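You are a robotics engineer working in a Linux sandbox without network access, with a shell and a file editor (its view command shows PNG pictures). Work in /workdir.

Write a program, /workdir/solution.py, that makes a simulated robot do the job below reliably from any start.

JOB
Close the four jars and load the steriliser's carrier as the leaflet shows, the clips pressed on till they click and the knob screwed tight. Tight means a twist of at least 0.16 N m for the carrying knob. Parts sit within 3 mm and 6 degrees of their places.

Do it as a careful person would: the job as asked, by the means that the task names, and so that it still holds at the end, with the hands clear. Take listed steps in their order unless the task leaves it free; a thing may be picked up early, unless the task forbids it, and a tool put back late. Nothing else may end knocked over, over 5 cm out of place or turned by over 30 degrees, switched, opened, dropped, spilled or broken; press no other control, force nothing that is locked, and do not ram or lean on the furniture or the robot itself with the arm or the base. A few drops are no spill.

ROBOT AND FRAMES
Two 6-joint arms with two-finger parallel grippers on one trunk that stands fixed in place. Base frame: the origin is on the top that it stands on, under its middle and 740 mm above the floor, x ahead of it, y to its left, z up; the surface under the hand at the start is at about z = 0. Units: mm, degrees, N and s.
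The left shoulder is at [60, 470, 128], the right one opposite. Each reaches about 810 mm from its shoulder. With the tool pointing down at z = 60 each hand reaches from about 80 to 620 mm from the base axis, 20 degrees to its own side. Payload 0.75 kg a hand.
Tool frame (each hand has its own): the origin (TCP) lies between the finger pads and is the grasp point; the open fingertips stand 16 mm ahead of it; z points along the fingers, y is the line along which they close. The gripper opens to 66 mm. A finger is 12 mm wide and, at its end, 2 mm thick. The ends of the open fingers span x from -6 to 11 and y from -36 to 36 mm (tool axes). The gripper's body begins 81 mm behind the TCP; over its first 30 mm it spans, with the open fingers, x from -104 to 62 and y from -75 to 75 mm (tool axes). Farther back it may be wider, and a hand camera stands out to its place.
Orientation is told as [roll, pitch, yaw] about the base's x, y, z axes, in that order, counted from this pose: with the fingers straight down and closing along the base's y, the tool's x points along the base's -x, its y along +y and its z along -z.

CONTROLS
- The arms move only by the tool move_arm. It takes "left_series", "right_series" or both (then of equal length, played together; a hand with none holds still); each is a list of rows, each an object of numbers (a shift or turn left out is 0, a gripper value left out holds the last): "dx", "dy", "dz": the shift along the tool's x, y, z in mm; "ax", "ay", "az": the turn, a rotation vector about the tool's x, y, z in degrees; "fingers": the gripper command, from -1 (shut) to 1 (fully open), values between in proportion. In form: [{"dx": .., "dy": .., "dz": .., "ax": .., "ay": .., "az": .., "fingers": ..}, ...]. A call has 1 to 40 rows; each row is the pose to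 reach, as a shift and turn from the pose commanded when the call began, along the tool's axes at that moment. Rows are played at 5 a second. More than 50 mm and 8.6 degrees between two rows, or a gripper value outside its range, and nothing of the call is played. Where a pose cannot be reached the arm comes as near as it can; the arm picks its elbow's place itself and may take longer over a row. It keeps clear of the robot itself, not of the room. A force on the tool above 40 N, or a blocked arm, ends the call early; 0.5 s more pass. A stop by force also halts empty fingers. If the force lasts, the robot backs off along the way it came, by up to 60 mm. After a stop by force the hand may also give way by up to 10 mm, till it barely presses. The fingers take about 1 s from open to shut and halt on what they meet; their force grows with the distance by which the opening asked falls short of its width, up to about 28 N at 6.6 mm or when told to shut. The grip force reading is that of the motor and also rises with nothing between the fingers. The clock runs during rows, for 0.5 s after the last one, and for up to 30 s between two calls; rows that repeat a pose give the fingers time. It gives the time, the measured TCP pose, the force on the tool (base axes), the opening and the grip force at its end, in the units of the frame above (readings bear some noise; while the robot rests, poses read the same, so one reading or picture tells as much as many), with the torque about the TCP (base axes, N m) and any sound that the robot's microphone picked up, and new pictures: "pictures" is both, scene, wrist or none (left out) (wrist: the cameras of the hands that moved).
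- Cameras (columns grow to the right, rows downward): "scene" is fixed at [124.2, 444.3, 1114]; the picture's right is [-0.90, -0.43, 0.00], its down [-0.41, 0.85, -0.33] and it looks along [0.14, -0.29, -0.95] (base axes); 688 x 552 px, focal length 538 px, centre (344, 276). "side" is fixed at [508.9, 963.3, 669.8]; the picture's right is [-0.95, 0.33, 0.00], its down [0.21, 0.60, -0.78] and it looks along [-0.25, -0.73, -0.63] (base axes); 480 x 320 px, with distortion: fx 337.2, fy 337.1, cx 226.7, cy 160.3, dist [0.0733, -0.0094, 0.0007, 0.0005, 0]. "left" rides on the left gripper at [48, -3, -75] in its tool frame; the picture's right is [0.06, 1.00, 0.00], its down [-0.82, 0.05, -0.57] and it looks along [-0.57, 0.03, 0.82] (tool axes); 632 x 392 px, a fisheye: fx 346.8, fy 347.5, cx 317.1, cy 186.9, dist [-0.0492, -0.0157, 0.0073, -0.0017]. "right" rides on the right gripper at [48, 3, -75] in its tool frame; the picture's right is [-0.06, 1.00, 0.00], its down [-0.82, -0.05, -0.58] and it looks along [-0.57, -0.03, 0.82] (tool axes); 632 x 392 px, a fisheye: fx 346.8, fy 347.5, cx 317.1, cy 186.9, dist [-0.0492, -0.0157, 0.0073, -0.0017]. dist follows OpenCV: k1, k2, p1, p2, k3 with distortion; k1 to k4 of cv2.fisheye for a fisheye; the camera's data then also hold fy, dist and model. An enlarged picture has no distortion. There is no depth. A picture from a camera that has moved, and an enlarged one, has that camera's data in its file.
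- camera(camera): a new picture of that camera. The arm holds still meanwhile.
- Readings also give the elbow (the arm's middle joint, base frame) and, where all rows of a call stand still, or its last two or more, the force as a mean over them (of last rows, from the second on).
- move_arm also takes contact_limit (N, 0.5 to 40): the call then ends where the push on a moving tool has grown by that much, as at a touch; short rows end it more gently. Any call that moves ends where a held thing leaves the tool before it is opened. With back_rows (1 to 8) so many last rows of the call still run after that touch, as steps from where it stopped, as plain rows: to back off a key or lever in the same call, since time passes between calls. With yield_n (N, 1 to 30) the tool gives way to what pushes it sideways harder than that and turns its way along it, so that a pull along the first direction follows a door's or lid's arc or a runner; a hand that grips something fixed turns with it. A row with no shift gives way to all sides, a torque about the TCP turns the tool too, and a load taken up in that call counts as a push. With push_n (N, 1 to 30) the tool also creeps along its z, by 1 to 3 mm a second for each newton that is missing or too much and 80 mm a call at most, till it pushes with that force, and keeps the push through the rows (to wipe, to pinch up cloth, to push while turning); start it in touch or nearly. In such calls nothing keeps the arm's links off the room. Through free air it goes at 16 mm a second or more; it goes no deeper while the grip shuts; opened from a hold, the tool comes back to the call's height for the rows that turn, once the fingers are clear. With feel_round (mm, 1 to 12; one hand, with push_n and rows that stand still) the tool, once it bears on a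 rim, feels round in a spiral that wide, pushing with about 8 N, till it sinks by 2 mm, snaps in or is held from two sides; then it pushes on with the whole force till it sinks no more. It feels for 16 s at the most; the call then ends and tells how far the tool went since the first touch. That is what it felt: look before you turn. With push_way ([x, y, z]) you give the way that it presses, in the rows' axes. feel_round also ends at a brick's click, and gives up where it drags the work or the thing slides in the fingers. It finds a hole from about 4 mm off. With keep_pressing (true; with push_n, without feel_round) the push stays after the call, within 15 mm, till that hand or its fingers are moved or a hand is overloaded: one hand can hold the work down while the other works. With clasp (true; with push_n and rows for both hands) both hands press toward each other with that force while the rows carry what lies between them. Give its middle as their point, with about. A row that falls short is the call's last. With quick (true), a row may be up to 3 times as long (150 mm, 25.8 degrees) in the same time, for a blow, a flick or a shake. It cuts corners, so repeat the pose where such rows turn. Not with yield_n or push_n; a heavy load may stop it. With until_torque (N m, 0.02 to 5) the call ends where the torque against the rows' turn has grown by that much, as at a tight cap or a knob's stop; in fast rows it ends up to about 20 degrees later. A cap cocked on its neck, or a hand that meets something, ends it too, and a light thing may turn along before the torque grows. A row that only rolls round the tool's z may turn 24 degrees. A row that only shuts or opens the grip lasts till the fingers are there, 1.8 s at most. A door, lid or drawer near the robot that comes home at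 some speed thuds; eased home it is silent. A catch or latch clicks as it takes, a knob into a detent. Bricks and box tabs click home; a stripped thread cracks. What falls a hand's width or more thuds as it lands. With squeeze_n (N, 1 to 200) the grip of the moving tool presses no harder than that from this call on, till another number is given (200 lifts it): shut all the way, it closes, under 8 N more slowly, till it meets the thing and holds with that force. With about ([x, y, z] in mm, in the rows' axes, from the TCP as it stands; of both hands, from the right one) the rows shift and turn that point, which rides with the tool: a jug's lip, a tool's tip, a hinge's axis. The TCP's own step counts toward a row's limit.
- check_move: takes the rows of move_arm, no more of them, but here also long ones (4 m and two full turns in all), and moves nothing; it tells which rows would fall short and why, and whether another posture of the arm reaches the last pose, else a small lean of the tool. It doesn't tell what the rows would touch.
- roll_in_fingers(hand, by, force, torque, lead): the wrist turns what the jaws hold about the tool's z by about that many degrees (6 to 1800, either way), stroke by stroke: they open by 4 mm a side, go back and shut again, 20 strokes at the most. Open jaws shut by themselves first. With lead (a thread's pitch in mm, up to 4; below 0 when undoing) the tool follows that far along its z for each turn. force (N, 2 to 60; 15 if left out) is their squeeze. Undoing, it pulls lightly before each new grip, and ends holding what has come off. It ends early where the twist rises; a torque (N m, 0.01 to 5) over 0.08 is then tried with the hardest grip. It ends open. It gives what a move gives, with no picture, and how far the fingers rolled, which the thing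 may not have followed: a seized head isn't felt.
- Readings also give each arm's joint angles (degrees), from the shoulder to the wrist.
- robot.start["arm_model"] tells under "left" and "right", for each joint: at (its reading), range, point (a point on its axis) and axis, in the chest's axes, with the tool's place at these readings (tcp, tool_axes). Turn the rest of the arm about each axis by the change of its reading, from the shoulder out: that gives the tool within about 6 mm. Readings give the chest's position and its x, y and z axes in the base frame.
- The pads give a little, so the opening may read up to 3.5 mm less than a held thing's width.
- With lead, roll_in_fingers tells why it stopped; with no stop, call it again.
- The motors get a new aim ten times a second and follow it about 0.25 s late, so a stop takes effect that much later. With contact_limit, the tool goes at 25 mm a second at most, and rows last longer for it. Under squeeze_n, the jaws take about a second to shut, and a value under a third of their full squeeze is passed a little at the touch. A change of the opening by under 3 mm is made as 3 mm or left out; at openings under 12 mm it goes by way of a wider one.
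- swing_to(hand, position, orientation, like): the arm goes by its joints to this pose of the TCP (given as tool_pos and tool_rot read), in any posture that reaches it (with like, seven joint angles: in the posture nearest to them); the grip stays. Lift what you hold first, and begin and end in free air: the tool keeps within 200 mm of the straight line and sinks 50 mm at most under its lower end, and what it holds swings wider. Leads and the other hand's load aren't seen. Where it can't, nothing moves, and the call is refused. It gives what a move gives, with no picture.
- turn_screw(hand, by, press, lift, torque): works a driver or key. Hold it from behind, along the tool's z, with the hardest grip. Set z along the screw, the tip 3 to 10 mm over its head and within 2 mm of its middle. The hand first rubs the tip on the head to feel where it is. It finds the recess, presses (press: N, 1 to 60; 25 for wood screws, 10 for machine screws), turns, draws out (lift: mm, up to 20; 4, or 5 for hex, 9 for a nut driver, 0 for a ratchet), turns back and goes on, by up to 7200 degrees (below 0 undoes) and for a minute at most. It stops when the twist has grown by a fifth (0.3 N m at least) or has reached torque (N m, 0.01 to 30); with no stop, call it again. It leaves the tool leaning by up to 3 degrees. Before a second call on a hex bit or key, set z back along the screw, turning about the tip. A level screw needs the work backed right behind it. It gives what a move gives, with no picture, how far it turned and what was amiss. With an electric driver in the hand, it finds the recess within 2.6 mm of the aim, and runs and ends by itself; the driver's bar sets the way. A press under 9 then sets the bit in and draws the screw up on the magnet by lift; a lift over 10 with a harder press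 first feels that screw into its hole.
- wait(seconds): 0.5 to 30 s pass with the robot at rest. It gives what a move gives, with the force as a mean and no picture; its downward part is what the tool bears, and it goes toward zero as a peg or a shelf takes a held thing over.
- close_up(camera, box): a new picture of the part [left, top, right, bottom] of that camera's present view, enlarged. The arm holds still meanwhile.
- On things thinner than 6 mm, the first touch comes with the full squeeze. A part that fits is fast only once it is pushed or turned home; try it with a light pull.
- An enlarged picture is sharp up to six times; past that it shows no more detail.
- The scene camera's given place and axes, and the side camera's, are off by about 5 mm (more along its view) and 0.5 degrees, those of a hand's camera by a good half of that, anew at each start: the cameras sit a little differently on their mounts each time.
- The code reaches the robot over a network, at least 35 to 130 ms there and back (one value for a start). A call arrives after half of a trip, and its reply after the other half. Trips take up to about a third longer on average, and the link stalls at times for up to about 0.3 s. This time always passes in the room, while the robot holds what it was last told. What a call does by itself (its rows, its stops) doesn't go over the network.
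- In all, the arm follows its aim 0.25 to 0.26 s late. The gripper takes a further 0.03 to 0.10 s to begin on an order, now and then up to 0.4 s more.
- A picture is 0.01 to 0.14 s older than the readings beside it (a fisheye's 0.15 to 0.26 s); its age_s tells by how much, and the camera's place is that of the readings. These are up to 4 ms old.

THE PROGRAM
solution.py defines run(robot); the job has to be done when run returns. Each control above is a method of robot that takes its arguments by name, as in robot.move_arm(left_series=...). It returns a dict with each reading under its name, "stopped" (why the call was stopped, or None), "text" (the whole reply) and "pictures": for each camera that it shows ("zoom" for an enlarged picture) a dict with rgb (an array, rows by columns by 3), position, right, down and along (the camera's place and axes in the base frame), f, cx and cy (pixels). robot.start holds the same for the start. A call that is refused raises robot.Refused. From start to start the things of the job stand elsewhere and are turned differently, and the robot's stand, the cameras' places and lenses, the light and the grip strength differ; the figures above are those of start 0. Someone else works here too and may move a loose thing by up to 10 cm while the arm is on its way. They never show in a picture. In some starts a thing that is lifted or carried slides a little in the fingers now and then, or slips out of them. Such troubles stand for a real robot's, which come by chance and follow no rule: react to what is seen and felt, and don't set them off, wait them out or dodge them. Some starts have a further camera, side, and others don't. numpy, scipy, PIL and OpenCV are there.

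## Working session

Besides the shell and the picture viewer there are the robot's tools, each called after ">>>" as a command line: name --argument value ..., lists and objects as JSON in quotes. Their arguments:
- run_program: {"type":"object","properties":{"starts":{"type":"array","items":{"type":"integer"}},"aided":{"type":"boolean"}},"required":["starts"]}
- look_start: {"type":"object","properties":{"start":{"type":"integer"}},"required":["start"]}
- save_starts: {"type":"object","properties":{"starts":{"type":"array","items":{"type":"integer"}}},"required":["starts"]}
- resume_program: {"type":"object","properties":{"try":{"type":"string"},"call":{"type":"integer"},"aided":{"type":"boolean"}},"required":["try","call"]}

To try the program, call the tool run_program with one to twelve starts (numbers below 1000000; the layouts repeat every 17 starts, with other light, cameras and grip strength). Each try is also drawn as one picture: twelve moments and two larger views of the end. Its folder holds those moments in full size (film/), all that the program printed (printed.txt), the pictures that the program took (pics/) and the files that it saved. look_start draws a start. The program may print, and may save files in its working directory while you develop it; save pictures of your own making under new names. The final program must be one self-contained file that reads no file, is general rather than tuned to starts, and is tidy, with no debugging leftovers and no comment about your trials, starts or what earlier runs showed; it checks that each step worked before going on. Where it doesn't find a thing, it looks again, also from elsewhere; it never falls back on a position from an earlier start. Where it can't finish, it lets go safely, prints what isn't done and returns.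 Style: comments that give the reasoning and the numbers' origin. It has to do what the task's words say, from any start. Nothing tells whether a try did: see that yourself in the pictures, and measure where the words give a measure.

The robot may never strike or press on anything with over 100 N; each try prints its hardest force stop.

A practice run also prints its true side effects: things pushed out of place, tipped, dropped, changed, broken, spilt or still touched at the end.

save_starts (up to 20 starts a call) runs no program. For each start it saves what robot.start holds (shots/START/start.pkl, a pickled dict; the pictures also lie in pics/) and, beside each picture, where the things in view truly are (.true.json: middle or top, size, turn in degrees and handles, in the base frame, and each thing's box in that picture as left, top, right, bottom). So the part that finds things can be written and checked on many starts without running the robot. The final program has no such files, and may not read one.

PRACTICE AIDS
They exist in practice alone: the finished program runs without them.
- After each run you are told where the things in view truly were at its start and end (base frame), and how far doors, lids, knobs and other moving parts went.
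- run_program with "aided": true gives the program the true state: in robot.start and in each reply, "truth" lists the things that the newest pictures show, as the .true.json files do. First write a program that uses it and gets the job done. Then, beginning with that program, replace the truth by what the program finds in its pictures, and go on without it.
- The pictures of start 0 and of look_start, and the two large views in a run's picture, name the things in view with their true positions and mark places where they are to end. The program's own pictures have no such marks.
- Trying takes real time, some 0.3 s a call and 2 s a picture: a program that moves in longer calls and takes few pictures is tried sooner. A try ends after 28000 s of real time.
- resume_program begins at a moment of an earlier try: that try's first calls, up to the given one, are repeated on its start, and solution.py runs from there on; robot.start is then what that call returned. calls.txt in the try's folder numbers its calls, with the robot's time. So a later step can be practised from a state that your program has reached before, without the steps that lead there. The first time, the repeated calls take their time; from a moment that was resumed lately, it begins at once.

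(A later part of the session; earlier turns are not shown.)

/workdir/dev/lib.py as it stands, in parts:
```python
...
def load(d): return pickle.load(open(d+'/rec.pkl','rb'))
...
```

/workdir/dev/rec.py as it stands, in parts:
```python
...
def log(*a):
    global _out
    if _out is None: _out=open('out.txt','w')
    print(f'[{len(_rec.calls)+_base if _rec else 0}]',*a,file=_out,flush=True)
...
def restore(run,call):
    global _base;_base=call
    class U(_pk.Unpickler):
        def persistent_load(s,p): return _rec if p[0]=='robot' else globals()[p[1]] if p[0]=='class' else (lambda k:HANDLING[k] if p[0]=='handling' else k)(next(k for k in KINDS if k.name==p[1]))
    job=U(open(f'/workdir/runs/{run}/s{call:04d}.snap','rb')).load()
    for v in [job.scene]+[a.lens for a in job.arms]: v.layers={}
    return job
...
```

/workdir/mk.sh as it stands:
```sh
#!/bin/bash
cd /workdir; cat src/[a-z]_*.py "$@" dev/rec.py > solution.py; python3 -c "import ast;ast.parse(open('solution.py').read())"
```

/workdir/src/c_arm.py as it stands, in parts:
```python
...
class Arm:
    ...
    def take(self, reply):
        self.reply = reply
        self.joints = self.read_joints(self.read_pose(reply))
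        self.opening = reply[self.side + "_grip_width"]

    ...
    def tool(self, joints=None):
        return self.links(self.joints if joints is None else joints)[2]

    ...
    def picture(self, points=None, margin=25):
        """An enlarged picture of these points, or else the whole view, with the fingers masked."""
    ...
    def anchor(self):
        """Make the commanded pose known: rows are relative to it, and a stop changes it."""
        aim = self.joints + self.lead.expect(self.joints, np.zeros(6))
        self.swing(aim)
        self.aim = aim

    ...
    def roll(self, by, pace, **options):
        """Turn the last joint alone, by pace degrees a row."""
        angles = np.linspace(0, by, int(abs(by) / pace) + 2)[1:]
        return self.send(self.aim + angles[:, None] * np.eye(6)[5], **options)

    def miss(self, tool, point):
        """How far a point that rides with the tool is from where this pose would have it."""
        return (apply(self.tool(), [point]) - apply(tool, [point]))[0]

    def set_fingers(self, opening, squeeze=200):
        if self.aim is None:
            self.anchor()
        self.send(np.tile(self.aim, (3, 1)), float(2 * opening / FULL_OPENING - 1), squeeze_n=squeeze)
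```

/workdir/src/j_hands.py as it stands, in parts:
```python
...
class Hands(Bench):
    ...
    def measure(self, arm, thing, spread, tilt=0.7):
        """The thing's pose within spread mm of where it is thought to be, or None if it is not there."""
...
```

```bash
cd /workdir; cat dev/rec.py dev/lib.py dev/e14.py dev/e15.py dev/e16.py dev/e17.py dev/p2.py dev/e8.py
```

```text
# ---- development harness (not part of the solution)
import pickle as _pk, time as _tm, traceback as _tb
np.set_printoptions(suppress=True,precision=2,linewidth=220)
def _strip(r):
    if not isinstance(r,dict): return r
    r=dict(r)
    if r.get('pictures'): r['pictures']={k:{a:b for a,b in v.items() if a!='rgb'} for k,v in r['pictures'].items()}
    return r
class _Rec:
    def __init__(s,robot):
        s._r=robot;s.start=robot.start;s.Refused=robot.Refused;s.calls=[];s.truth=robot.start.get('truth')
    def __getattr__(s,name):
        f=getattr(s._r,name)
        def g(**k):
            try: r=f(**k)
            except s.Refused as e:
                s.calls.append((name,k,('refused',str(e))));log('REFUSED',name,str(e)[:300]);raise
            s.calls.append((name,k,_strip(r)))
            if r.get('truth'): s.truth=r['truth']
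            return r
        return g
_out=None;_rec=None;_t0=_tm.time();SAVE={}
def log(*a):
    global _out
    if _out is None: _out=open('out.txt','w')
    print(f'[{len(_rec.calls)+_base if _rec else 0}]',*a,file=_out,flush=True)
def show(view,shape,pose,pillars=(),tag=''):
    im=view.rgb.copy();e,c,fr=shape.outline(view,pose,pillars)
    for u,f in zip(view.pixels(apply(pose,e[:,:3])),fr):
        if np.all(np.abs(u)<5000): cv2.circle(im,(int(u[0]*8),int(u[1]*8)),10 if f else 6,(255,0,255) if f else (0,255,255),-1,cv2.LINE_AA,3)
    cv2.putText(im,f'{len(_rec.calls)+_base} {tag}',(5,30),0,1,(255,255,0),2)
    global _n;_n+=1
    cv2.imwrite(f'v{len(_rec.calls)+_base:04d}_{_n:03d}.jpg',im[...,::-1])
    SAVE.setdefault('views',[]).append((len(_rec.calls)+_base,pack(view),pose,pillars))
def pack(view): return dict(view.__dict__,layers={},rgb=cv2.imencode('.png',view.rgb)[1],hidden=np.packbits(view.hidden))
_n=0;_base=0
def snap(job):
    K={id(k):k.name for k in KINDS};T={id(t):i for i,t in enumerate(job.things)}
    class P(_pk.Pickler):
        def persistent_id(s,o):
            if isinstance(o,Kind): return ('kind',o.name)
            if isinstance(o,_Rec): return ('robot',)
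            if isinstance(o,Handling): return ('handling',next(k.name for k in HANDLING if HANDLING[k] is o))
            if isinstance(o,type) and o.__name__ in globals() and globals()[o.__name__] is o: return ('class',o.__name__)
        def reducer_override(s,o):
            if type(o).__name__ in('Arm','View','Thing','Lead','Job','Hands','Seat','Grip','Load'): return (object.__new__,(type(o),),{k:v for k,v in o.__dict__.items() if k!='layers'})
            return NotImplemented
    with open(f's{len(_rec.calls)+_base:04d}.snap','wb') as f: P(f).dump(job)
def restore(run,call):
    global _base;_base=call
    class U(_pk.Unpickler):
        def persistent_load(s,p): return _rec if p[0]=='robot' else globals()[p[1]] if p[0]=='class' else (lambda k:HANDLING[k] if p[0]=='handling' else k)(next(k for k in KINDS if k.name==p[1]))
    job=U(open(f'/workdir/runs/{run}/s{call:04d}.snap','rb')).load()
    for v in [job.scene]+[a.lens for a in job.arms]: v.layers={}
    return job
def truth(name,near):
    ts=[t for t in (_rec.truth or []) if name.split()[-1] in t['name']]
    if ts: t=min(ts,key=lambda t:length(np.array(t['centre'])-near));log('   truth',t['name'],t['centre'],t['yaw'],t['tilt'],t['foot_top_z'])
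_run=run
def run(robot):
    global _rec
    _rec=_Rec(robot)
    try: _run(_rec)
    except Exception:
        log(_tb.format_exc());print(_tb.format_exc()[-400:])
    finally:
        log('real time',round(_tm.time()-_t0),'cpu',round(_tm.process_time()))
        _pk.dump((_strip(robot.start),_rec.calls,SAVE),open('rec.pkl','wb'))
import pickle,glob,sys,time,os
from PIL import Image
exec(''.join(open(f).read() for f in sorted(glob.glob('/workdir/src/[a-z]_*.py'))))
np.set_printoptions(suppress=True,precision=2,linewidth=220)
def load(d): return pickle.load(open(d+'/rec.pkl','rb'))
def rpy(p,r):
    T=shift(*p);T[:3,:3]=Rotation.from_euler('xyz',r,degrees=True).as_matrix();return T@FINGERS_DOWN
def dots(view,P,im=None,sc=1,col=(255,0,0),r=1):
    if im is None: im=cv2.resize(view.rgb,None,fx=sc,fy=sc,interpolation=cv2.INTER_CUBIC)
    sc=im.shape[1]/view.rgb.shape[1]
    for u in view.pixels(P):
        if np.all(np.abs(u)<5000): cv2.circle(im,(int((u[0]+.5)*sc*8-4),int((u[1]+.5)*sc*8-4)),int(8*r),col,-1,cv2.LINE_AA,3)
    return im
def sheet(ims,f,cols,w=None):
    if w: ims=[cv2.resize(i,(w,int(i.shape[0]*w/i.shape[1])),interpolation=cv2.INTER_AREA) for i in ims]
    H=max(i.shape[0] for i in ims);W=max(i.shape[1] for i in ims);o=np.zeros((H*((len(ims)-1)//cols+1),W*cols,3),np.uint8)
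    for k,i in enumerate(ims): o[k//cols*H:k//cols*H+i.shape[0],k%cols*W:k%cols*W+i.shape[1]]=i if i.ndim==3 else i[...,None]
    Image.fromarray(o).save(f)
def stitched(S):
    v=View(S['scene']);big=np.zeros((552*3,688*3,3),np.uint8);c=v.centre*3
    for t in S['tiles']:
        w=View(t);k=3*v.focal[0]/w.focal[0];x,y=np.rint((c-k*w.centre)/3).astype(int).clip(0)
        g=v.rgb[y:y+184,x:x+229].mean()/w.rgb.mean()
        cv2.warpAffine(np.clip(w.rgb*g,0,255).astype(np.uint8),np.array([[k,0,c[0]-k*w.centre[0]],[0,k,c[1]-k*w.centre[1]]]),big.shape[1::-1],big,cv2.INTER_LINEAR,cv2.BORDER_TRANSPARENT)
    return View(dict(S['scene'],rgb=big,f=v.focal[0]*3,cx=c[0],cy=c[1]))
def log(*a): print(*a)
SAVE={}
def views(run):
    out=[]
    for call,d,pose,pil in load('/workdir/runs/'+run)[2]['views']:
        v=object.__new__(View);v.__dict__.update(d);v.rgb=cv2.imdecode(d['rgb'],1);v.layers={}
        v.hidden=np.unpackbits(d['hidden'])[:v.rgb.shape[0]*v.rgb.shape[1]].reshape(v.rgb.shape[:2])>0
        out.append((call,v,pose,pil))
    return out
import json
def pic(f):
    d=json.load(open(f+'.json'));d['rgb']=np.array(Image.open(f+'.png').convert('RGB'));return d
def loadsnap(f):
    class U(pickle.Unpickler):
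        def persistent_load(s,p): return None if p[0]=='robot' else globals()[p[1]] if p[0]=='class' else (lambda k:HANDLING[k] if p[0]=='handling' else k)(next(k for k in KINDS if k.name==p[1]))
    job=U(open(f,'rb')).load()
    for v in [job.scene]+[a.lens for a in job.arms]: v.layers={}
    return job
def show(*a,**k): pass
def extra(r): return [l for l in r['text'].splitlines() if not l.startswith(('t:','left_','right_','chest'))]
def press_seal(b,arm,t,seat):
    tools=(t.pose@turn('z',ROUND))[:,None]@np.array([pinch(4+TIP_HALF*abs(np.sin(np.radians(tl))),tl) for tl in TILTS]);tools=tools.reshape(-1,4,4)
    tool=tools[np.argmin(stance_cost(arm,tools,50,14,b.blocks(t,*seat.stack)))]
    arm.set_fingers(50)
    b.go_to(arm,arm.solve(shift(0,0,14)@tool));arm.settle(shift(0,0,3)@tool,TIP,UP,(.9,.9,2))
    arm.advance(shift(0,0,-2)@tool);log('press 0',arm.miss(tool,TIP),arm.reply[arm.side+'_wrist_force'])
    for f in (8,8,8):
        s=arm.bear_down(f);log('press',arm.miss(tool,TIP),arm.reply[arm.side+'_wrist_force'],s,extra(arm.reply))
    arm.go(arm.line(shift(0,0,20)@tool),pace=10)
    t.pose=b.look_at(arm,t,tool,4,2);log('PRESSED',gap(t.pose,seat.pose(b.carrier)));truth('seal',t.middle);snap(b)
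def run(robot):
    b=restore('016_start19',184)
    for a in b.arms: a.goal=None
    for step in b.steps[1:3]:
      while any(s.thing is None for s in step):
        thing,seat=b.choose([s for s in step if s.thing is None]);b.fill(thing,seat)
        if thing.kind is SEAL: press_seal(b,next(a for a in b.arms if a not in b.parked),thing,seat)
def side_look(b,arm,thing,tag,way,slants=(78,84)):
    P=thing.middle
    ps=viewpoints(arm,P,[150,170,200],slants,b.blocks())
    if not len(ps): ps=viewpoints(arm,P,[170,220],[55,62,70],b.blocks())
    cams=arm.camera(ps)[:,:3,3]
    k=np.argmax(np.abs(unit(cams-P)@way));b.go_to(arm,ps[k])
    v=arm.picture(thing.points,10);cv2.imwrite(f'side_{tag}.png',v.rgb[...,::-1]);show(v,thing.kind.shape,thing.pose,tag=tag)
def extra(r): return [l for l in r['text'].splitlines() if not l.startswith(('t:','left_','right_','chest','stops so'))]
def run(robot):
    b=restore('023_start19',340);arm=b.arms[1]
    for k,seat in enumerate((b.steps[1][1],b.steps[1][0])):
        t=seat.thing;jar=seat.below.thing
        down=bearing(t.pose[:3,2]);log('lean',lean(t.pose),down);way=turn('z',down+90)[:3,0]
        side_look(b,arm,t,f'{k}a',way)
        angles=grid(ROUND,TILTS);tools=np.array([jar.pose@turn('z',a)@pinch(74.5,tl,2) for a,tl in angles])
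        cost=stance_cost(arm,tools,66,14,b.blocks(t,jar))+2*np.sin(np.radians(bearing(tools[:,:3,1])-down))**2
        tool=tools[np.argmin(cost)];a,tl=angles[np.argmin(cost)];log('tool',a,tl,bearing(tool[:3,1]),cost.min())
        arm.set_fingers(66);b.go_to(arm,arm.solve(tool@BACK_OFF));arm.settle(tool,TIP,UP,(1.2,1.2,1.3))
        arm.set_fingers(0);log('shut',arm.opening);arm.picture();truth('seal',t.middle)
        arm.set_fingers(66);arm.go(arm.line(tool@BACK_OFF),pace=10)
        t.pose=b.look_at(arm,t,tool,4,2);log('SQUARED',gap(t.pose,seat.pose(b.carrier)));truth('seal',t.middle);truth('jar',jar.middle)
        side_look(b,arm,t,f'{k}b',way)
        tool=levelled(t.pose)@shift(0,0,89.5)@turn('z',a+bearing(jar.pose[:3,0])-bearing(t.pose[:3,0]))@pinch(4+TIP_HALF*abs(np.sin(np.radians(tl))),tl)
        arm.set_fingers(50)
        b.go_to(arm,arm.solve(shift(0,0,18)@tool));arm.settle(shift(0,0,7)@tool,TIP,UP,(.9,.9,2))
        for z in (4,2,0,-2):
            arm.advance(shift(0,0,z)@tool);arm.picture();log('press z',z,arm.miss(tool,TIP),arm.reply[arm.side+'_wrist_force']);truth('seal',t.middle)
        for f in (4,4,4,4,4):
            s=arm.bear_down(f);log('press',arm.miss(tool,TIP),arm.reply[arm.side+'_wrist_force'],s,extra(arm.reply));arm.picture();truth('seal',t.middle)
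            if s: break
        arm.go(arm.line(shift(0,0,20)@tool),pace=10)
        t.pose=b.look_at(arm,t,tool,4,2);log('PRESSED',gap(t.pose,seat.pose(b.carrier)));truth('seal',t.middle);snap(b)
        side_look(b,arm,t,f'{k}c',way)
def extra(r): return [l for l in r['text'].splitlines() if not l.startswith(('t:','left_','right_','chest','stops so'))]
def run(robot):
    b=restore('023_start19',441)
    clips=b.all(CLIP)
    for thing,seat,hold in ((clips[0],b.steps[3][3],True),(clips[2],b.steps[3][2],False),(clips[1],b.steps[3][1],True)):
        tool=b.bring(thing,seat);arm=b.load.arm;foot=b.load.held[:3,3];b.cur=(tool,seat);snap(b)
        arm.settle(shift(0,0,27)@tool,foot,UP,(.8,.8,2));b.load.check()
        for z in (20,14,10,6,3,0,-2):
            s=arm.advance(shift(0,0,z)@tool);log('  down',z,arm.miss(tool,foot),arm.reply[arm.side+'_wrist_force'],s,extra(arm.reply))
        b.load.look(4,[3,1,3,1.5,4,2]);truth('clip',seat.pose(b.carrier)[:3,3])
        if not hold:
            b.let_go();thing.pose=b.look_at(arm,thing,tool,4,3);log('LET GO',gap(thing.pose,seat.pose(b.carrier)));truth('clip',thing.middle)
            tools=((thing.pose@turn('z',ROUND))[:,None]@np.array([pinch(10.4+TIP_HALF*abs(np.sin(np.radians(tl))),tl) for tl in TILTS])).reshape(-1,4,4)
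            tool=tools[np.argmin(stance_cost(arm,tools,0,14,b.blocks(thing,*seat.stack)))];foot=TIP
            arm.set_fingers(0);b.go_to(arm,arm.solve(shift(0,0,14)@tool));arm.settle(shift(0,0,3)@tool,TIP,UP,(.9,.9,2));arm.advance(shift(0,0,-2)@tool)
        for f in range(8):
            s=arm.bear_down(4);log('press',arm.miss(tool,foot),arm.reply[arm.side+'_wrist_force'],s,extra(arm.reply))
            if s or 'click' in arm.reply['text']: break
        if hold:
            b.load.look(4,[3,1,3,1.5,4,2]);arm.go(arm.line(arm.tool()),pace=10);b.let_go()
        else: arm.go(arm.line(shift(0,0,20)@tool),pace=10);arm.set_fingers(40)
        thing.pose=seat.pose(b.carrier)
        p=b.look_at(arm,thing,tool,6,3);thing.pose=thing.pose if p is None else p;seat.thing=thing
        log('PLACED',gap(thing.pose,seat.pose(b.carrier)));truth('clip',thing.middle);truth('lid',thing.middle);truth('seal',thing.middle);snap(b)
def extra(r): return [l for l in r['text'].splitlines() if not l.startswith(('t:','left_','right_','chest','stops so'))]
def run(robot):
    b=restore('026_start19',625)
    thing,seat=b.all(KNOB)[0],b.steps[4][0]
    tool=b.bring(thing,seat);arm=b.load.arm;foot=b.load.held[:3,3];S=arm.side
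    arm.settle(shift(0,0,16)@tool,foot,UP,(.6,.6,2));b.load.check()
    log('joints',arm.joints)
    for z in (10,5):
        s=arm.advance(shift(0,0,z)@tool);log('  down',z,arm.miss(tool,foot),arm.reply[S+'_wrist_force'],s,extra(arm.reply))
    thing.pose=b.load.pose;snap(b);b.load=None
    def rep(tag): log(tag,arm.reply['t'],arm.miss(tool,[0,0,0]),'q6',arm.joints[5].round(1),'lag',None if arm.aim is None else (arm.aim-arm.joints)[5].round(2),arm.opening,arm.reply[S+'_wrist_force'],arm.reply[S+'_wrist_torque'],extra(arm.reply))
    total=0;mid=arm.joints[5]
    for k in range(14):
        q0=arm.joints[5];base=arm.aim.copy()
        for part in range(2 if k==0 else 4):
            s=arm.roll(40,11,until_torque=0.1);rep('turn')
            if s: break
        total+=arm.joints[5]-q0
        if s: snap(b);break
        arm.set_fingers(48);arm.roll(mid-80-arm.aim[5],23);rep('back')
        p=b.measure(arm,thing,3)
        if p is not None: thing.pose=p;log('total',total,'knob z',p[2,3])
        arm.set_fingers(0,14);rep('shut')
    if s:
        for i in range(5):
            if arm.aim is None: arm.anchor();rep('anchor')
            arm.roll(1.5,1);rep('more')
            if abs(arm.reply[S+'_wrist_torque'][2])>0.3: break
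exec(open('/workdir/dev/lib.py').read())
b=loadsnap('/workdir/runs/023_start19/s0441.snap')
H=HANDLING[CLIP]
for t in b.things: print(t.kind.name,to_six(t.pose))
for t in b.all(CLIP):
    c=grip_costs(b.arms,H,t.pose[None],b.blocks(t))[0];c0=grip_costs(b.arms,H,t.pose[None])[0]
    print(t.middle.round(),bearing(t.pose[:3,0]).round(),bearing(t.pose[:3,2]).round());print(c);print(c0)
for s in b.steps[3]:
    print(s.pose(b.carrier)[:3,3]);print(grip_costs(b.arms,H,s.pose(b.carrier)[None],b.blocks(*s.stack))[0][:,:15])
def run(robot):
    b=Job(robot);b.set_up();snap(b)
    for t in b.things: log(t.kind.name,to_six(t.pose))
    for step in b.steps[:3]:
        while any(s.thing is None for s in step): b.fill(*b.choose([s for s in step if s.thing is None]))
```

```bash
cd /workdir; ls runs shots pics | head -100; ls runs/028_start19 | head -50; tail -30 runs/028_start19/out.txt | cut -c1-220
```

```text
pics:

runs:
002_start4
003_start22
003_start5
004_start4
005_start4
006_start3
006_start7
007_start0
013_start18
013_start19
013_start20
013_start22
013_start23
013_start24
013_start25
013_start29
013_start32
013_start33
014_start17
014_start18
014_start21
014_start22
014_start26
014_start27
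014_start30
014_start31
015_start0
015_start19
016_start0
016_start19
017_start19
018_start19
019_start19
020_start19
021_start19
022_start19
023_start19
024_start19
025_start19
026_start19
027_start19
028_start19

shots:
0
1
10
11
12
13
14
15
16
2
3
4
5
6
7
8
9
calls.txt
film
film.png
out.txt
pics
printed.txt
rec.pkl
s0643.snap
solution.py
v0628_001.jpg
v0633_002.jpg
v0636_003.jpg
v0637_004.jpg
v0641_005.jpg
v0648_006.jpg
v0656_007.jpg
v0664_008.jpg
v0672_009.jpg
v0680_010.jpg
v0688_011.jpg
v0696_012.jpg
v0704_013.jpg
v0712_014.jpg
v0720_015.jpg
v0728_016.jpg
v0736_017.jpg
v0744_018.jpg
v0752_019.jpg
[725] turn 1078.3 [-1.05 -0.06 12.63] q6 72.4 lag 0.29 34.4 [9.4, 11.3, 8.3] [-0.37, 0.2, 0.01] ["right joints allow a turn about the tool's z of: [100.0, -240.0]"]
[727] back 1081.7 [-0.95 -0.16 10.84] q6 -87.0 lag -0.28 47.5 [1.3, 0.7, -1.3] [0.17, -0.16, 0.02] ["right joints allow a turn about the tool's z of: [260.0, -80.0]"]
[728] measure knob moved [ 0.25  0.49 -0.7  -0.11 -0.06  0.74] score 0.83 seen 1.00
[728] total 1672.8892151090017 knob z 138.06875921516638
[729] shut 1083.7 [-0.25 -0.46 10.93] q6 -87.1 lag -0.22 34.4 [8.5, 10.8, 3.8] [-0.13, 0.25, 0.0] ["right joints allow a turn about the tool's z of: [260.0, -80.0]"]
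[730] turn 1085.7 [-0.25 -0.35 10.84] q6 -47.8 lag 0.49 34.4 [-3.5, -3.6, -3.9] [0.26, -0.33, 0.03] ["right joints allow a turn about the tool's z of: [220.0, -120.0]"]
[731] turn 1087.1 [-0.15 -0.46 10.83] q6 -8.1 lag 0.77 34.4 [-2.2, -3.3, -1.4] [-0.02, -0.36, 0.05] ["right joints allow a turn about the tool's z of: [180.0, -160.0]"]
[732] turn 1088.5 [-0.15 -0.46 10.81] q6 32.1 lag 0.63 34.4 [-8.0, -10.5, -6.1] [0.01, -0.34, 0.04] ["right joints allow a turn about the tool's z of: [140.0, -200.0]"]
[733] turn 1089.8 [-0.15 -0.56 10.62] q6 72.4 lag 0.27 34.4 [3.0, 3.3, -0.6] [-0.08, 0.06, 0.06] ["right joints allow a turn about the tool's z of: [100.0, -240.0]"]
[735] back 1093.2 [-0.65 -0.15 10.84] q6 -87.0 lag -0.26 47.5 [2.4, 1.9, -0.5] [0.09, -0.13, -0.01] ["right joints allow a turn about the tool's z of: [260.0, -80.0]"]
[736] measure knob moved [ 0.01  0.02 -0.53  0.05 -0.08  0.22] score 0.83 seen 1.00
[736] total 1832.4025832423883 knob z 137.53712442983698
[737] shut 1095.4 [-0.15 -0.66 11.62] q6 -87.3 lag -0.01 34.6 [-1.2, -2.3, 0.5] [0.05, 0.13, 0.01] ["right joints allow a turn about the tool's z of: [260.0, -80.0]"]
[738] turn 1097.2 [-0.05 -0.75 11.35] q6 -47.9 lag 0.63 34.6 [4.5, 6.8, 0.3] [0.22, -0.26, 0.03] ["right joints allow a turn about the tool's z of: [220.0, -120.0]"]
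[739] turn 1098.6 [-0.16 -0.75 11.42] q6 -8.0 lag 0.66 34.6 [-6.7, -9.2, -6.2] [0.14, -0.31, 0.05] ["right joints allow a turn about the tool's z of: [180.0, -160.0]"]
[740] turn 1100.0 [-0.25 -0.85 11.25] q6 32.2 lag 0.5 34.6 [10.6, 13.2, 4.1] [-0.44, -0.04, 0.06] ["right joints allow a turn about the tool's z of: [140.0, -200.0]"]
[741] turn 1101.4 [-0.26 -0.75 11.13] q6 72.0 lag 0.67 34.6 [-1.1, -1.4, -1.1] [-0.16, -0.1, 0.03] ["right joints allow a turn about the tool's z of: [100.0, -240.0]"]
[743] back 1104.8 [-0.75 -1.06 11.93] q6 -87.0 lag -0.31 47.6 [-8.6, -9.6, -4.8] [0.22, -0.14, -0.01] ["right joints allow a turn about the tool's z of: [260.0, -80.0]"]
[744] measure knob moved [ 0.06 -0.11  0.52 -0.02 -0.04 -0.56] score 0.82 seen 1.00
[744] total 1991.719972850043 knob z 138.06007794855898
[745] shut 1107.0 [-0.25 -0.55 11.95] q6 -87.2 lag -0.09 34.6 [-4.6, -5.1, -1.4] [0.08, -0.13, 0.01] ["right joints allow a turn about the tool's z of: [260.0, -80.0]"]
[746] turn 1108.8 [-0.25 -0.65 11.84] q6 -47.9 lag 0.61 34.6 [13.1, 17.2, 8.3] [-0.22, 0.17, 0.08] ["right joints allow a turn about the tool's z of: [220.0, -120.0]"]
[747] turn 1110.2 [-0.26 -0.56 11.82] q6 -8.0 lag 0.75 34.6 [-1.8, -3.8, -0.6] [0.04, -0.36, 0.09] ["right joints allow a turn about the tool's z of: [180.0, -160.0]"]
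[748] turn 1111.5 [-0.36 -0.65 11.83] q6 32.5 lag 0.25 34.6 [6.9, 9.4, 1.9] [-0.29, 0.15, 0.02] ["right joints allow a turn about the tool's z of: [140.0, -200.0]"]
[749] turn 1112.9 [-0.86 -0.45 11.73] q6 71.1 lag 1.63 34.7 [-7.4, -11.3, -5.4] [0.06, -0.21, 0.25] ["right joints allow a turn about the tool's z of: [100.0, -240.0]"]
[751] back 1116.5 [-1.36 -1.45 10.13] q6 -86.8 lag -0.45 47.7 [-3.6, -3.7, -5.0] [0.1, -0.08, 0.01] ["right joints allow a turn about the tool's z of: [260.0, -80.0]"]
[752] measure knob moved [ 0.18  0.06 -1.59 -0.13  0.09 -0.53] score 0.82 seen 0.95
[752] total 2150.001538404812 knob z 136.4721313773159
[753] shut 1118.7 [-0.35 -0.26 10.43] q6 -87.3 lag 0.05 34.7 [-6.8, -7.7, -5.2] [0.19, -0.22, -0.03] ["right joints allow a turn about the tool's z of: [260.0, -80.0]"]
[753] real time 426 cpu 5
```

View /workdir/start0/pics/000_scene.png

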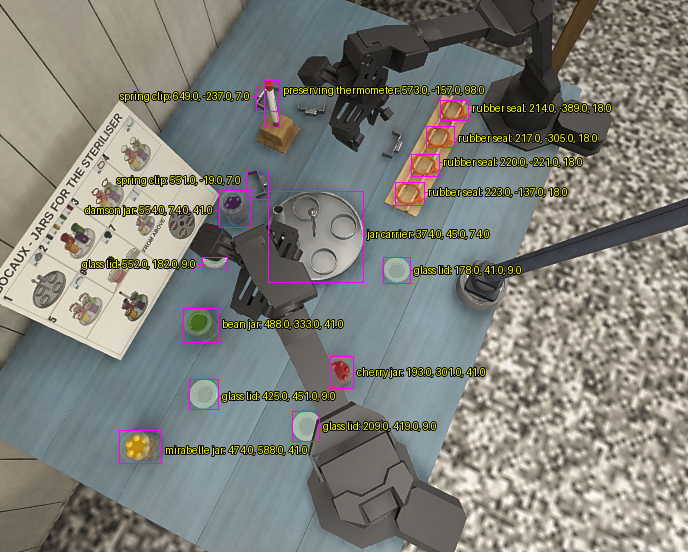

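```bash
cd /workdir; cat > dev/e18.py <<'EOF'
def extra(r): return [l for l in r['text'].splitlines() if not l.startswith(('t:','left_','right_','chest','stops so','right joints'))]
def run(robot):
    global _base
    b=restore('028_start19',643);_base=753;arm=b.load.arm;S=arm.side;tool=b.load.arm.tool();thing=b.load.thing;b.load=None
    arm.take(robot.start);arm.aim=None;arm.anchor()
    def rep(tag): log(tag,arm.reply['t'],arm.miss(tool,[0,0,0]),'q6',arm.joints[5].round(2),'lag',None if arm.aim is None else (arm.aim-arm.joints)[5].round(2),arm.opening,arm.reply[S+'_finger_force'],arm.reply[S+'_wrist_force'],arm.reply[S+'_wrist_torque'],extra(arm.reply))
    rep('start')
    for k in range(24):
        s=arm.roll(1.5 if k<12 else 4,2);rep('step')
        if s: arm.anchor()
    arm.picture()
    arm.set_fingers(48);arm.roll(-40,20);rep('back')
    p=b.measure(arm,b.carrier,4);p=b.measure(arm,thing,6)
    arm.set_fingers(0);rep('shut')
    for k in range(20):
        s=arm.roll(1.5 if k<8 else 4,2);rep('hard')
        if s: arm.anchor()
    arm.set_fingers(48)
    p=b.measure(arm,b.carrier,8)
EOF
./mk.sh dev/e18.py
```

```text
(no output)
```

>>> resume_program --try "028_start19" --call 753 --aided true

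```text
start 19: the program ran to its end; ended at 1171 s after 53 calls; force stops 0; side effects: none; picture: runs/029_start19/film.png
truly, at the start (base frame, mm): jar carrier middle [395.0, -51.0, 74.0], turned -89.0 degrees; cherry jar middle [403.0, 212.0, 41.0], turned -27.0 degrees; rubber seal middle [283.0, -239.0, 18.0], turned -180.0 degrees; glass lid middle [330.0, 116.0, 9.0], turned 75.0 degrees; bean jar middle [203.0, -9.0, 41.0], turned 116.0 degrees; rubber seal middle [284.0, -323.0, 18.0], turned -180.0 degrees; glass lid middle [172.0, 246.0, 9.0], turned -145.0 degrees; mirabelle jar middle [399.0, 389.0, 41.0], turned -34.0 degrees; rubber seal middle [285.0, -407.0, 18.0], turned -180.0 degrees; glass lid middle [527.0, 275.0, 9.0], turned -50.0 degrees; damson jar middle [267.0, 240.0, 41.0], turned 66.0 degrees; rubber seal middle [285.0, -491.0, 18.0], turned -180.0 degrees; glass lid middle [208.0, 424.0, 9.0], turned 13.0 degrees; preserving thermometer middle [509.0, -225.0, 98.0], turned -105.0 degrees; spring clip middle [581.0, -41.0, 7.0], turned -123.0 degrees; spring clip middle [387.0, -320.0, 7.0], turned 153.0 degrees
truly, at the end (base frame, mm): jar carrier middle [395.0, -54.0, 74.0], turned -91.0 degrees; cherry jar middle [443.0, -8.0, 53.0], turned 10.0 degrees; rubber seal middle [445.0, -105.0, 92.0], turned -47.0 degrees; glass lid middle [441.0, -100.0, 95.0], turned 78.0 degrees; bean jar middle [441.0, -101.0, 53.0], turned 142.0 degrees; rubber seal middle [351.0, -97.0, 92.0], turned 46.0 degrees; glass lid middle [443.0, -9.0, 96.0], turned 96.0 degrees; mirabelle jar middle [348.0, -7.0, 53.0], turned -40.0 degrees; rubber seal middle [352.0, -10.0, 92.0], turned -46.0 degrees; glass lid middle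 [348.0, -8.0, 95.0], turned -132.0 degrees; damson jar middle [346.0, -101.0, 53.0], turned -104.0 degrees; rubber seal middle [447.0, -5.0, 93.0], turned 47.0 degrees; glass lid middle [346.0, -101.0, 95.0], turned 174.0 degrees; preserving thermometer middle [509.0, -225.0, 98.0], turned -105.0 degrees; spring clip middle [441.0, -101.0, 99.0], turned -91.0 degrees; spring clip middle [346.0, -101.0, 99.0], turned 89.0 degrees
```

```bash
cd /workdir; cut -c1-200 runs/029_start19/out.txt
```

```text
[754] start 1119.5 [-0.82 -0.48  1.6 ] q6 -87.33 lag -0.08 34.6 11.5 [1.1, 1.5, -0.1] [-0.11, 0.22, -0.01] []
[755] step 1120.3 [-0.72 -0.48  1.5 ] q6 -87.23 lag 1.33 34.6 11.7 [10.8, 14.5, 7.9] [-0.35, 0.24, 0.11] []
[756] step 1121.1 [-0.83 -0.47  1.4 ] q6 -86.21 lag 1.8 34.6 11.0 [12.9, 16.0, 8.3] [-0.28, 0.16, 0.22] []
[757] step 1121.9 [-1.23 -0.17  1.52] q6 -84.59 lag 1.69 34.6 11.8 [2.3, 1.5, -0.4] [-0.28, 0.08, 0.19] []
[758] step 1122.7 [-1.53  0.23  1.3 ] q6 -83.12 lag 1.71 34.6 11.4 [-5.2, -6.6, -1.0] [0.03, 0.09, 0.25] []
[759] step 1123.5 [-1.82  0.53  1.43] q6 -81.52 lag 1.61 34.6 11.3 [-3.5, -5.6, -2.4] [-0.29, 0.03, 0.16] []
[760] step 1124.2 [-1.83  0.62  1.39] q6 -80.17 lag 1.76 34.4 15.4 [-5.8, -7.5, -2.9] [0.09, 0.07, 0.23] []
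[761] step 1125.0 [-1.73  0.62  1.41] q6 -78.9 lag 1.99 34.4 15.4 [2.5, 2.6, 0.4] [-0.1, 0.16, 0.27] []
[762] step 1125.8 [-1.73  0.72  1.4 ] q6 -77.48 lag 2.07 34.4 15.1 [-3.3, -5.2, -2.3] [0.05, -0.16, 0.27] []
[763] step 1126.6 [-1.73  0.72  1.3 ] q6 -76.08 lag 2.17 34.4 14.5 [10.3, 13.8, 4.5] [-0.32, 0.24, 0.31] []
[764] step 1127.4 [-2.02  0.92  1.72] q6 -74.48 lag 2.07 34.4 15.0 [6.6, 9.2, 4.0] [-0.26, 0.28, 0.32] []
[765] step 1128.2 [-2.03  1.02  1.8 ] q6 -73.15 lag 2.24 34.4 15.2 [-1.8, -3.9, -1.3] [0.23, -0.02, 0.37] []
[766] step 1129.0 [-2.22  1.32  1.83] q6 -71.55 lag 2.14 34.4 15.0 [0.2, -1.1, 0.5] [-0.24, 0.08, 0.31] []
[767] step 1130.3 [-1.82  1.51  1.71] q6 -67.66 lag 2.25 34.4 14.4 [-10.7, -14.4, -5.9] [0.23, -0.27, 0.34] []
[768] step 1131.5 [-1.72  1.71  1.6 ] q6 -63.95 lag 2.54 34.4 15.5 [6.7, 9.4, 3.2] [-0.2, 0.16, 0.38] []
[769] step 1132.8 [-1.72  2.02  1.52] q6 -60.12 lag 2.71 34.4 15.5 [4.2, 5.6, -0.5] [0.14, -0.19, 0.41] []
[770] step 1134.0 [-1.72  2.12  1.81] q6 -55.81 lag 2.4 34.6 16.0 [-3.3, -5.9, -2.6] [-0.04, 0.09, 0.42] []
[771] step 1135.2 [-1.52  2.22  2.11] q6 -51.81 lag 2.4 34.4 15.7 [-8.0, -10.0, -6.5] [0.28, -0.19, 0.38] []
[772] step 1136.4 [-1.22  2.02  2.1 ] q6 -47.84 lag 2.43 34.4 15.1 [5.8, 6.4, -0.1] [0.05, 0.05, 0.35] []
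[773] step 1137.6 [-1.02  1.72  2.4 ] q6 -43.96 lag 2.55 34.4 15.4 [-3.0, -4.3, -0.2] [0.27, -0.19, 0.43] []
[774] step 1138.8 [-0.72  1.11  2.79] q6 -39.82 lag 2.41 34.4 16.0 [-3.2, -6.5, -2.1] [0.24, -0.18, 0.41] []
[775] step 1140.0 [-0.62  1.01  2.8 ] q6 -35.45 lag 2.04 34.4 15.1 [-9.3, -13.5, -6.9] [0.3, -0.24, 0.32] []
[776] step 1141.1 [-0.52  1.11  2.7 ] q6 -31.55 lag 2.15 34.4 14.7 [13.4, 15.8, 7.6] [-0.24, 0.05, 0.32] []
[777] step 1142.3 [-0.42  0.91  2.79] q6 -27.96 lag 2.55 34.4 15.0 [5.1, 4.7, 1.1] [0.21, -0.16, 0.4] []
[778] step 1143.5 [-0.42  0.52  2.39] q6 -24.07 lag 2.66 34.4 15.3 [10.5, 12.9, 5.1] [-0.26, 0.02, 0.39] []
[781] back 1146.2 [-1.12  0.32  1.91] q6 -61.07 lag -0.34 47.5 0.0 [4.4, 6.5, 1.4] [0.02, -0.01, -0.02] []
[782] measure carrier moved [ 0.26 -0.18  0.16 -0.04 -0.01  1.39] score 0.61 seen 0.45
[783] measure knob moved [ 0.53 -2.3  -4.4  -0.15  0.16 -0.68] score 0.45 seen 0.95
[784] shut 1148.2 [-0.92  0.12  2.01] q6 -61.5 lag 0.09 34.3 31.1 [-4.3, -4.6, -1.1] [0.18, -0.11, 0.01] []
[785] hard 1149.0 [-0.92  0.22  2.11] q6 -61.51 lag 1.6 34.3 30.6 [-10.6, -14.7, -6.1] [0.25, -0.23, 0.31] []
[786] hard 1149.8 [-1.03  0.13  1.91] q6 -61.38 lag 2.97 34.3 31.1 [13.8, 15.1, 9.0] [-0.49, 0.57, 0.5] []
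[787] hard 1150.6 [-0.92  0.31  2.09] q6 -61.18 lag 4.27 34.3 31.0 [-10.5, -16.1, -7.6] [0.4, -0.39, 0.75] []
[788] hard 1151.4 [-0.92  0.21  1.99] q6 -61.18 lag 5.77 34.3 31.0 [9.5, 10.2, 5.6] [-0.16, 0.18, 0.88] []
[789] hard 1152.2 [-1.12  0.72  1.9 ] q6 -59.14 lag 5.23 34.4 31.0 [14.3, 14.9, 8.2] [-0.24, 0.33, 0.85] []
[790] hard 1153.0 [-1.42  1.22  2.12] q6 -57.41 lag 5.0 34.4 30.9 [-3.1, -5.6, -1.9] [-0.02, -0.1, 0.69] []
[791] hard 1153.7 [-1.52  1.72  2.13] q6 -55.58 lag 4.67 34.4 30.8 [3.1, 3.8, 0.3] [-0.2, -0.01, 0.73] []
[792] hard 1154.6 [-1.62  2.11  2.02] q6 -53.73 lag 4.32 34.3 30.8 [-0.5, -2.1, -1.4] [0.12, 0.03, 0.7] []
[793] hard 1156.1 [-1.52  2.72  1.92] q6 -49.58 lag 4.17 34.2 30.7 [14.9, 19.8, 8.1] [-0.22, 0.26, 0.66] []
[794] hard 1157.3 [-1.33  2.62  1.82] q6 -46.28 lag 4.87 34.2 31.2 [15.8, 19.6, 7.7] [-0.11, 0.23, 0.75] []
[795] hard 1158.5 [-1.02  2.21  2.  ] q6 -42.93 lag 5.53 34.3 31.2 [0.9, -1.2, -0.4] [0.05, 0.1, 0.86] []
[796] hard 1159.7 [-1.12  3.01  2.  ] q6 -38.15 lag 4.75 34.4 30.7 [9.2, 10.5, 0.8] [-0.09, 0.21, 0.79] []
[797] hard 1160.9 [-0.52  2.12  1.9 ] q6 -34.04 lag 4.63 34.3 31.1 [-3.3, -5.9, -6.9] [0.33, -0.53, 0.77] []
[798] hard 1162.1 [0.09 1.5  2.27] q6 -29.54 lag 4.13 34.2 30.5 [-7.9, -10.9, -7.7] [0.29, -0.51, 0.69] []
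[799] hard 1163.2 [0.29 1.31 2.17] q6 -26.35 lag 4.94 34.2 31.1 [8.3, 9.0, 3.0] [-0.22, -0.01, 0.73] []
[800] hard 1164.6 [0.79 1.6  1.98] q6 -21.97 lag 4.57 34.3 30.9 [-5.1, -7.5, -3.9] [0.25, -0.41, 0.74] []
[801] hard 1166.0 [1.09 1.11 1.79] q6 -17.82 lag 4.41 34.4 31.0 [-0.8, -3.6, -3.5] [0.24, -0.39, 0.71] []
[802] hard 1167.2 [ 0.89 -0.19  1.79] q6 -13.92 lag 4.51 34.3 31.4 [-2.0, -3.8, 1.0] [0.14, -0.29, 0.72] []
[803] hard 1168.4 [ 0.99 -0.59  1.89] q6 -9.95 lag 4.54 34.2 31.3 [6.7, 5.9, 0.2] [0.0, -0.07, 0.76] []
[804] hard 1169.6 [ 1.39 -0.79  1.88] q6 -6.79 lag 5.39 34.2 31.3 [5.5, 3.5, 0.1] [-0.13, 0.01, 0.86] []
[806] measure carrier moved [ 1.36 -2.56  0.85 -0.15  0.13 -0.81] score 0.39 seen 0.37
[806] real time 637 cpu 2
```

```bash
cd /workdir
cat dev/p1.py; ls -la dev/*.pkl /workdir/*.pkl /tmp/*.pkl 2>/dev/null; python3 - <<'EOF'
import pickle,glob
for d in sorted(glob.glob('/workdir/runs/01[3-6]*')):
    try:
        r=pickle.load(open(d+'/rec.pkl','rb'));print(d,list(r[2].keys()),len(r[1]))
    except Exception as e: print(d,e)
EOF
```

```text
exec(open('dev/lib.py').read())
exec(open('dev/e7.py').read())
D=pickle.load(open('/tmp/det.pkl','rb'));K={k.name:k for k in KINDS}
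for s in map(int,sys.argv[1:]):
    st=pickle.load(open(f'shots/{s%17}/start.pkl','rb'))
    b=Hands(type('R',(),{'start':st}));b.things=[Thing(K[n],p) for n,p in D[s]];print('==',s)
    for t in b.things:
        z={'seal':16,'thermometer':6}.get(t.kind.name,0)
        if lean(t.pose)<10: t.pose=shift(0,0,z)@levelled(t.pose)
        else: t.pose[2,3]=7
    c=b.things[0];yaw=bearing(c.pose[:3,0]);S={}
    def go(t,seat,stack):
        t0=time.time();print(t.kind.name,t.pose[:2,3].round(),end=' ')
        try: plan(b.arms,t,seat,b.blocks(t,*(b.all(STAND) if 0 else ())),b.blocks(t,*stack))
        except Trouble as e: print(e)
        t.pose=seat;stack.append(t)
        if time.time()-t0>3: print('   slow',time.time()-t0)
    for k in JARS:
        S[k]=[]
        for t in b.all(k): go(t,c.pose@turn('z',SEATS[k.name][0])@shift(RING_RADIUS,0,FLOOR),S[k])
    for kind,z in((SEAL,77),(LID,74.1),(CLIP,91.1)):
        for k,t in zip(JARS,b.all(kind)):
            go(t,shift(*(c.pose@turn('z',SEATS[k.name][0])@shift(RING_RADIUS,0,FLOOR+z))[:3,3])@turn('z',yaw+(SEATS[k.name][1] if kind is SEAL else 0)),S[k])
    go(b.all(KNOB)[0],c.pose@shift(0,0,WASHER_TOP),[])
    go(b.all(THERMOMETER)[0],c.pose@shift(0,TUBE_Y,FLOOR),[])
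-rw-r--r-- 1 agent agent 287768761 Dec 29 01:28 /tmp/calfits.pkl
-rw-r--r-- 1 agent agent     34561 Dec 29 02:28 /tmp/det.pkl
-rw-r--r-- 1 agent agent      4693 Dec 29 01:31 /tmp/errs.pkl
-rw-r--r-- 1 agent agent 140636879 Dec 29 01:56 /tmp/looks.pkl
-rw-r--r-- 1 agent agent    214892 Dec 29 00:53 /tmp/tour7.pkl
/workdir/runs/013_start18 ['cal', 'tiles', 'scene', 'truth', 'left_fing', 'right_fing'] 86
/workdir/runs/013_start19 ['cal', 'tiles', 'scene', 'truth', 'left_fing', 'right_fing'] 85
/workdir/runs/013_start20 ['cal', 'tiles', 'scene', 'truth', 'left_fing', 'right_fing'] 86
/workdir/runs/013_start22 ['cal', 'tiles', 'scene', 'truth', 'left_fing', 'right_fing'] 85
/workdir/runs/013_start23 ['cal', 'tiles', 'scene', 'truth', 'left_fing', 'right_fing'] 88
/workdir/runs/013_start24 ['cal', 'tiles', 'scene', 'truth', 'left_fing', 'right_fing'] 84
/workdir/runs/013_start25 ['cal', 'tiles', 'scene', 'truth', 'left_fing', 'right_fing'] 85
/workdir/runs/013_start29 ['cal', 'tiles', 'scene', 'truth', 'left_fing', 'right_fing'] 85
/workdir/runs/013_start32 ['cal', 'tiles', 'scene', 'truth', 'left_fing', 'right_fing'] 86
/workdir/runs/013_start33 ['cal', 'tiles', 'scene', 'truth', 'left_fing', 'right_fing'] 85
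/workdir/runs/014_start17 ['overview', 'scene_pose', 'errors', 'things', 'looks'] 166
/workdir/runs/014_start18 [Errno 2] No such file or directory: '/workdir/runs/014_start18/rec.pkl'
/workdir/runs/014_start21 [Errno 2] No such file or directory: '/workdir/runs/014_start21/rec.pkl'
/workdir/runs/014_start22 ['overview', 'scene_pose', 'errors', 'things', 'looks'] 163
/workdir/runs/014_start26 ['overview', 'scene_pose', 'errors', 'things', 'looks'] 122
/workdir/runs/014_start27 [Errno 2] No such file or directory: '/workdir/runs/014_start27/rec.pkl'
/workdir/runs/014_start30 ['overview', 'scene_pose', 'errors', 'things', 'looks'] 120
/workdir/runs/014_start31 ['overview', 'scene_pose'] 66
/workdir/runs/015_start0 ['views'] 113
/workdir/runs/015_start19 ['views'] 186
/workdir/runs/016_start0 ['overviews', 'views'] 132
/workdir/runs/016_start19 ['overviews', 'views'] 205
```

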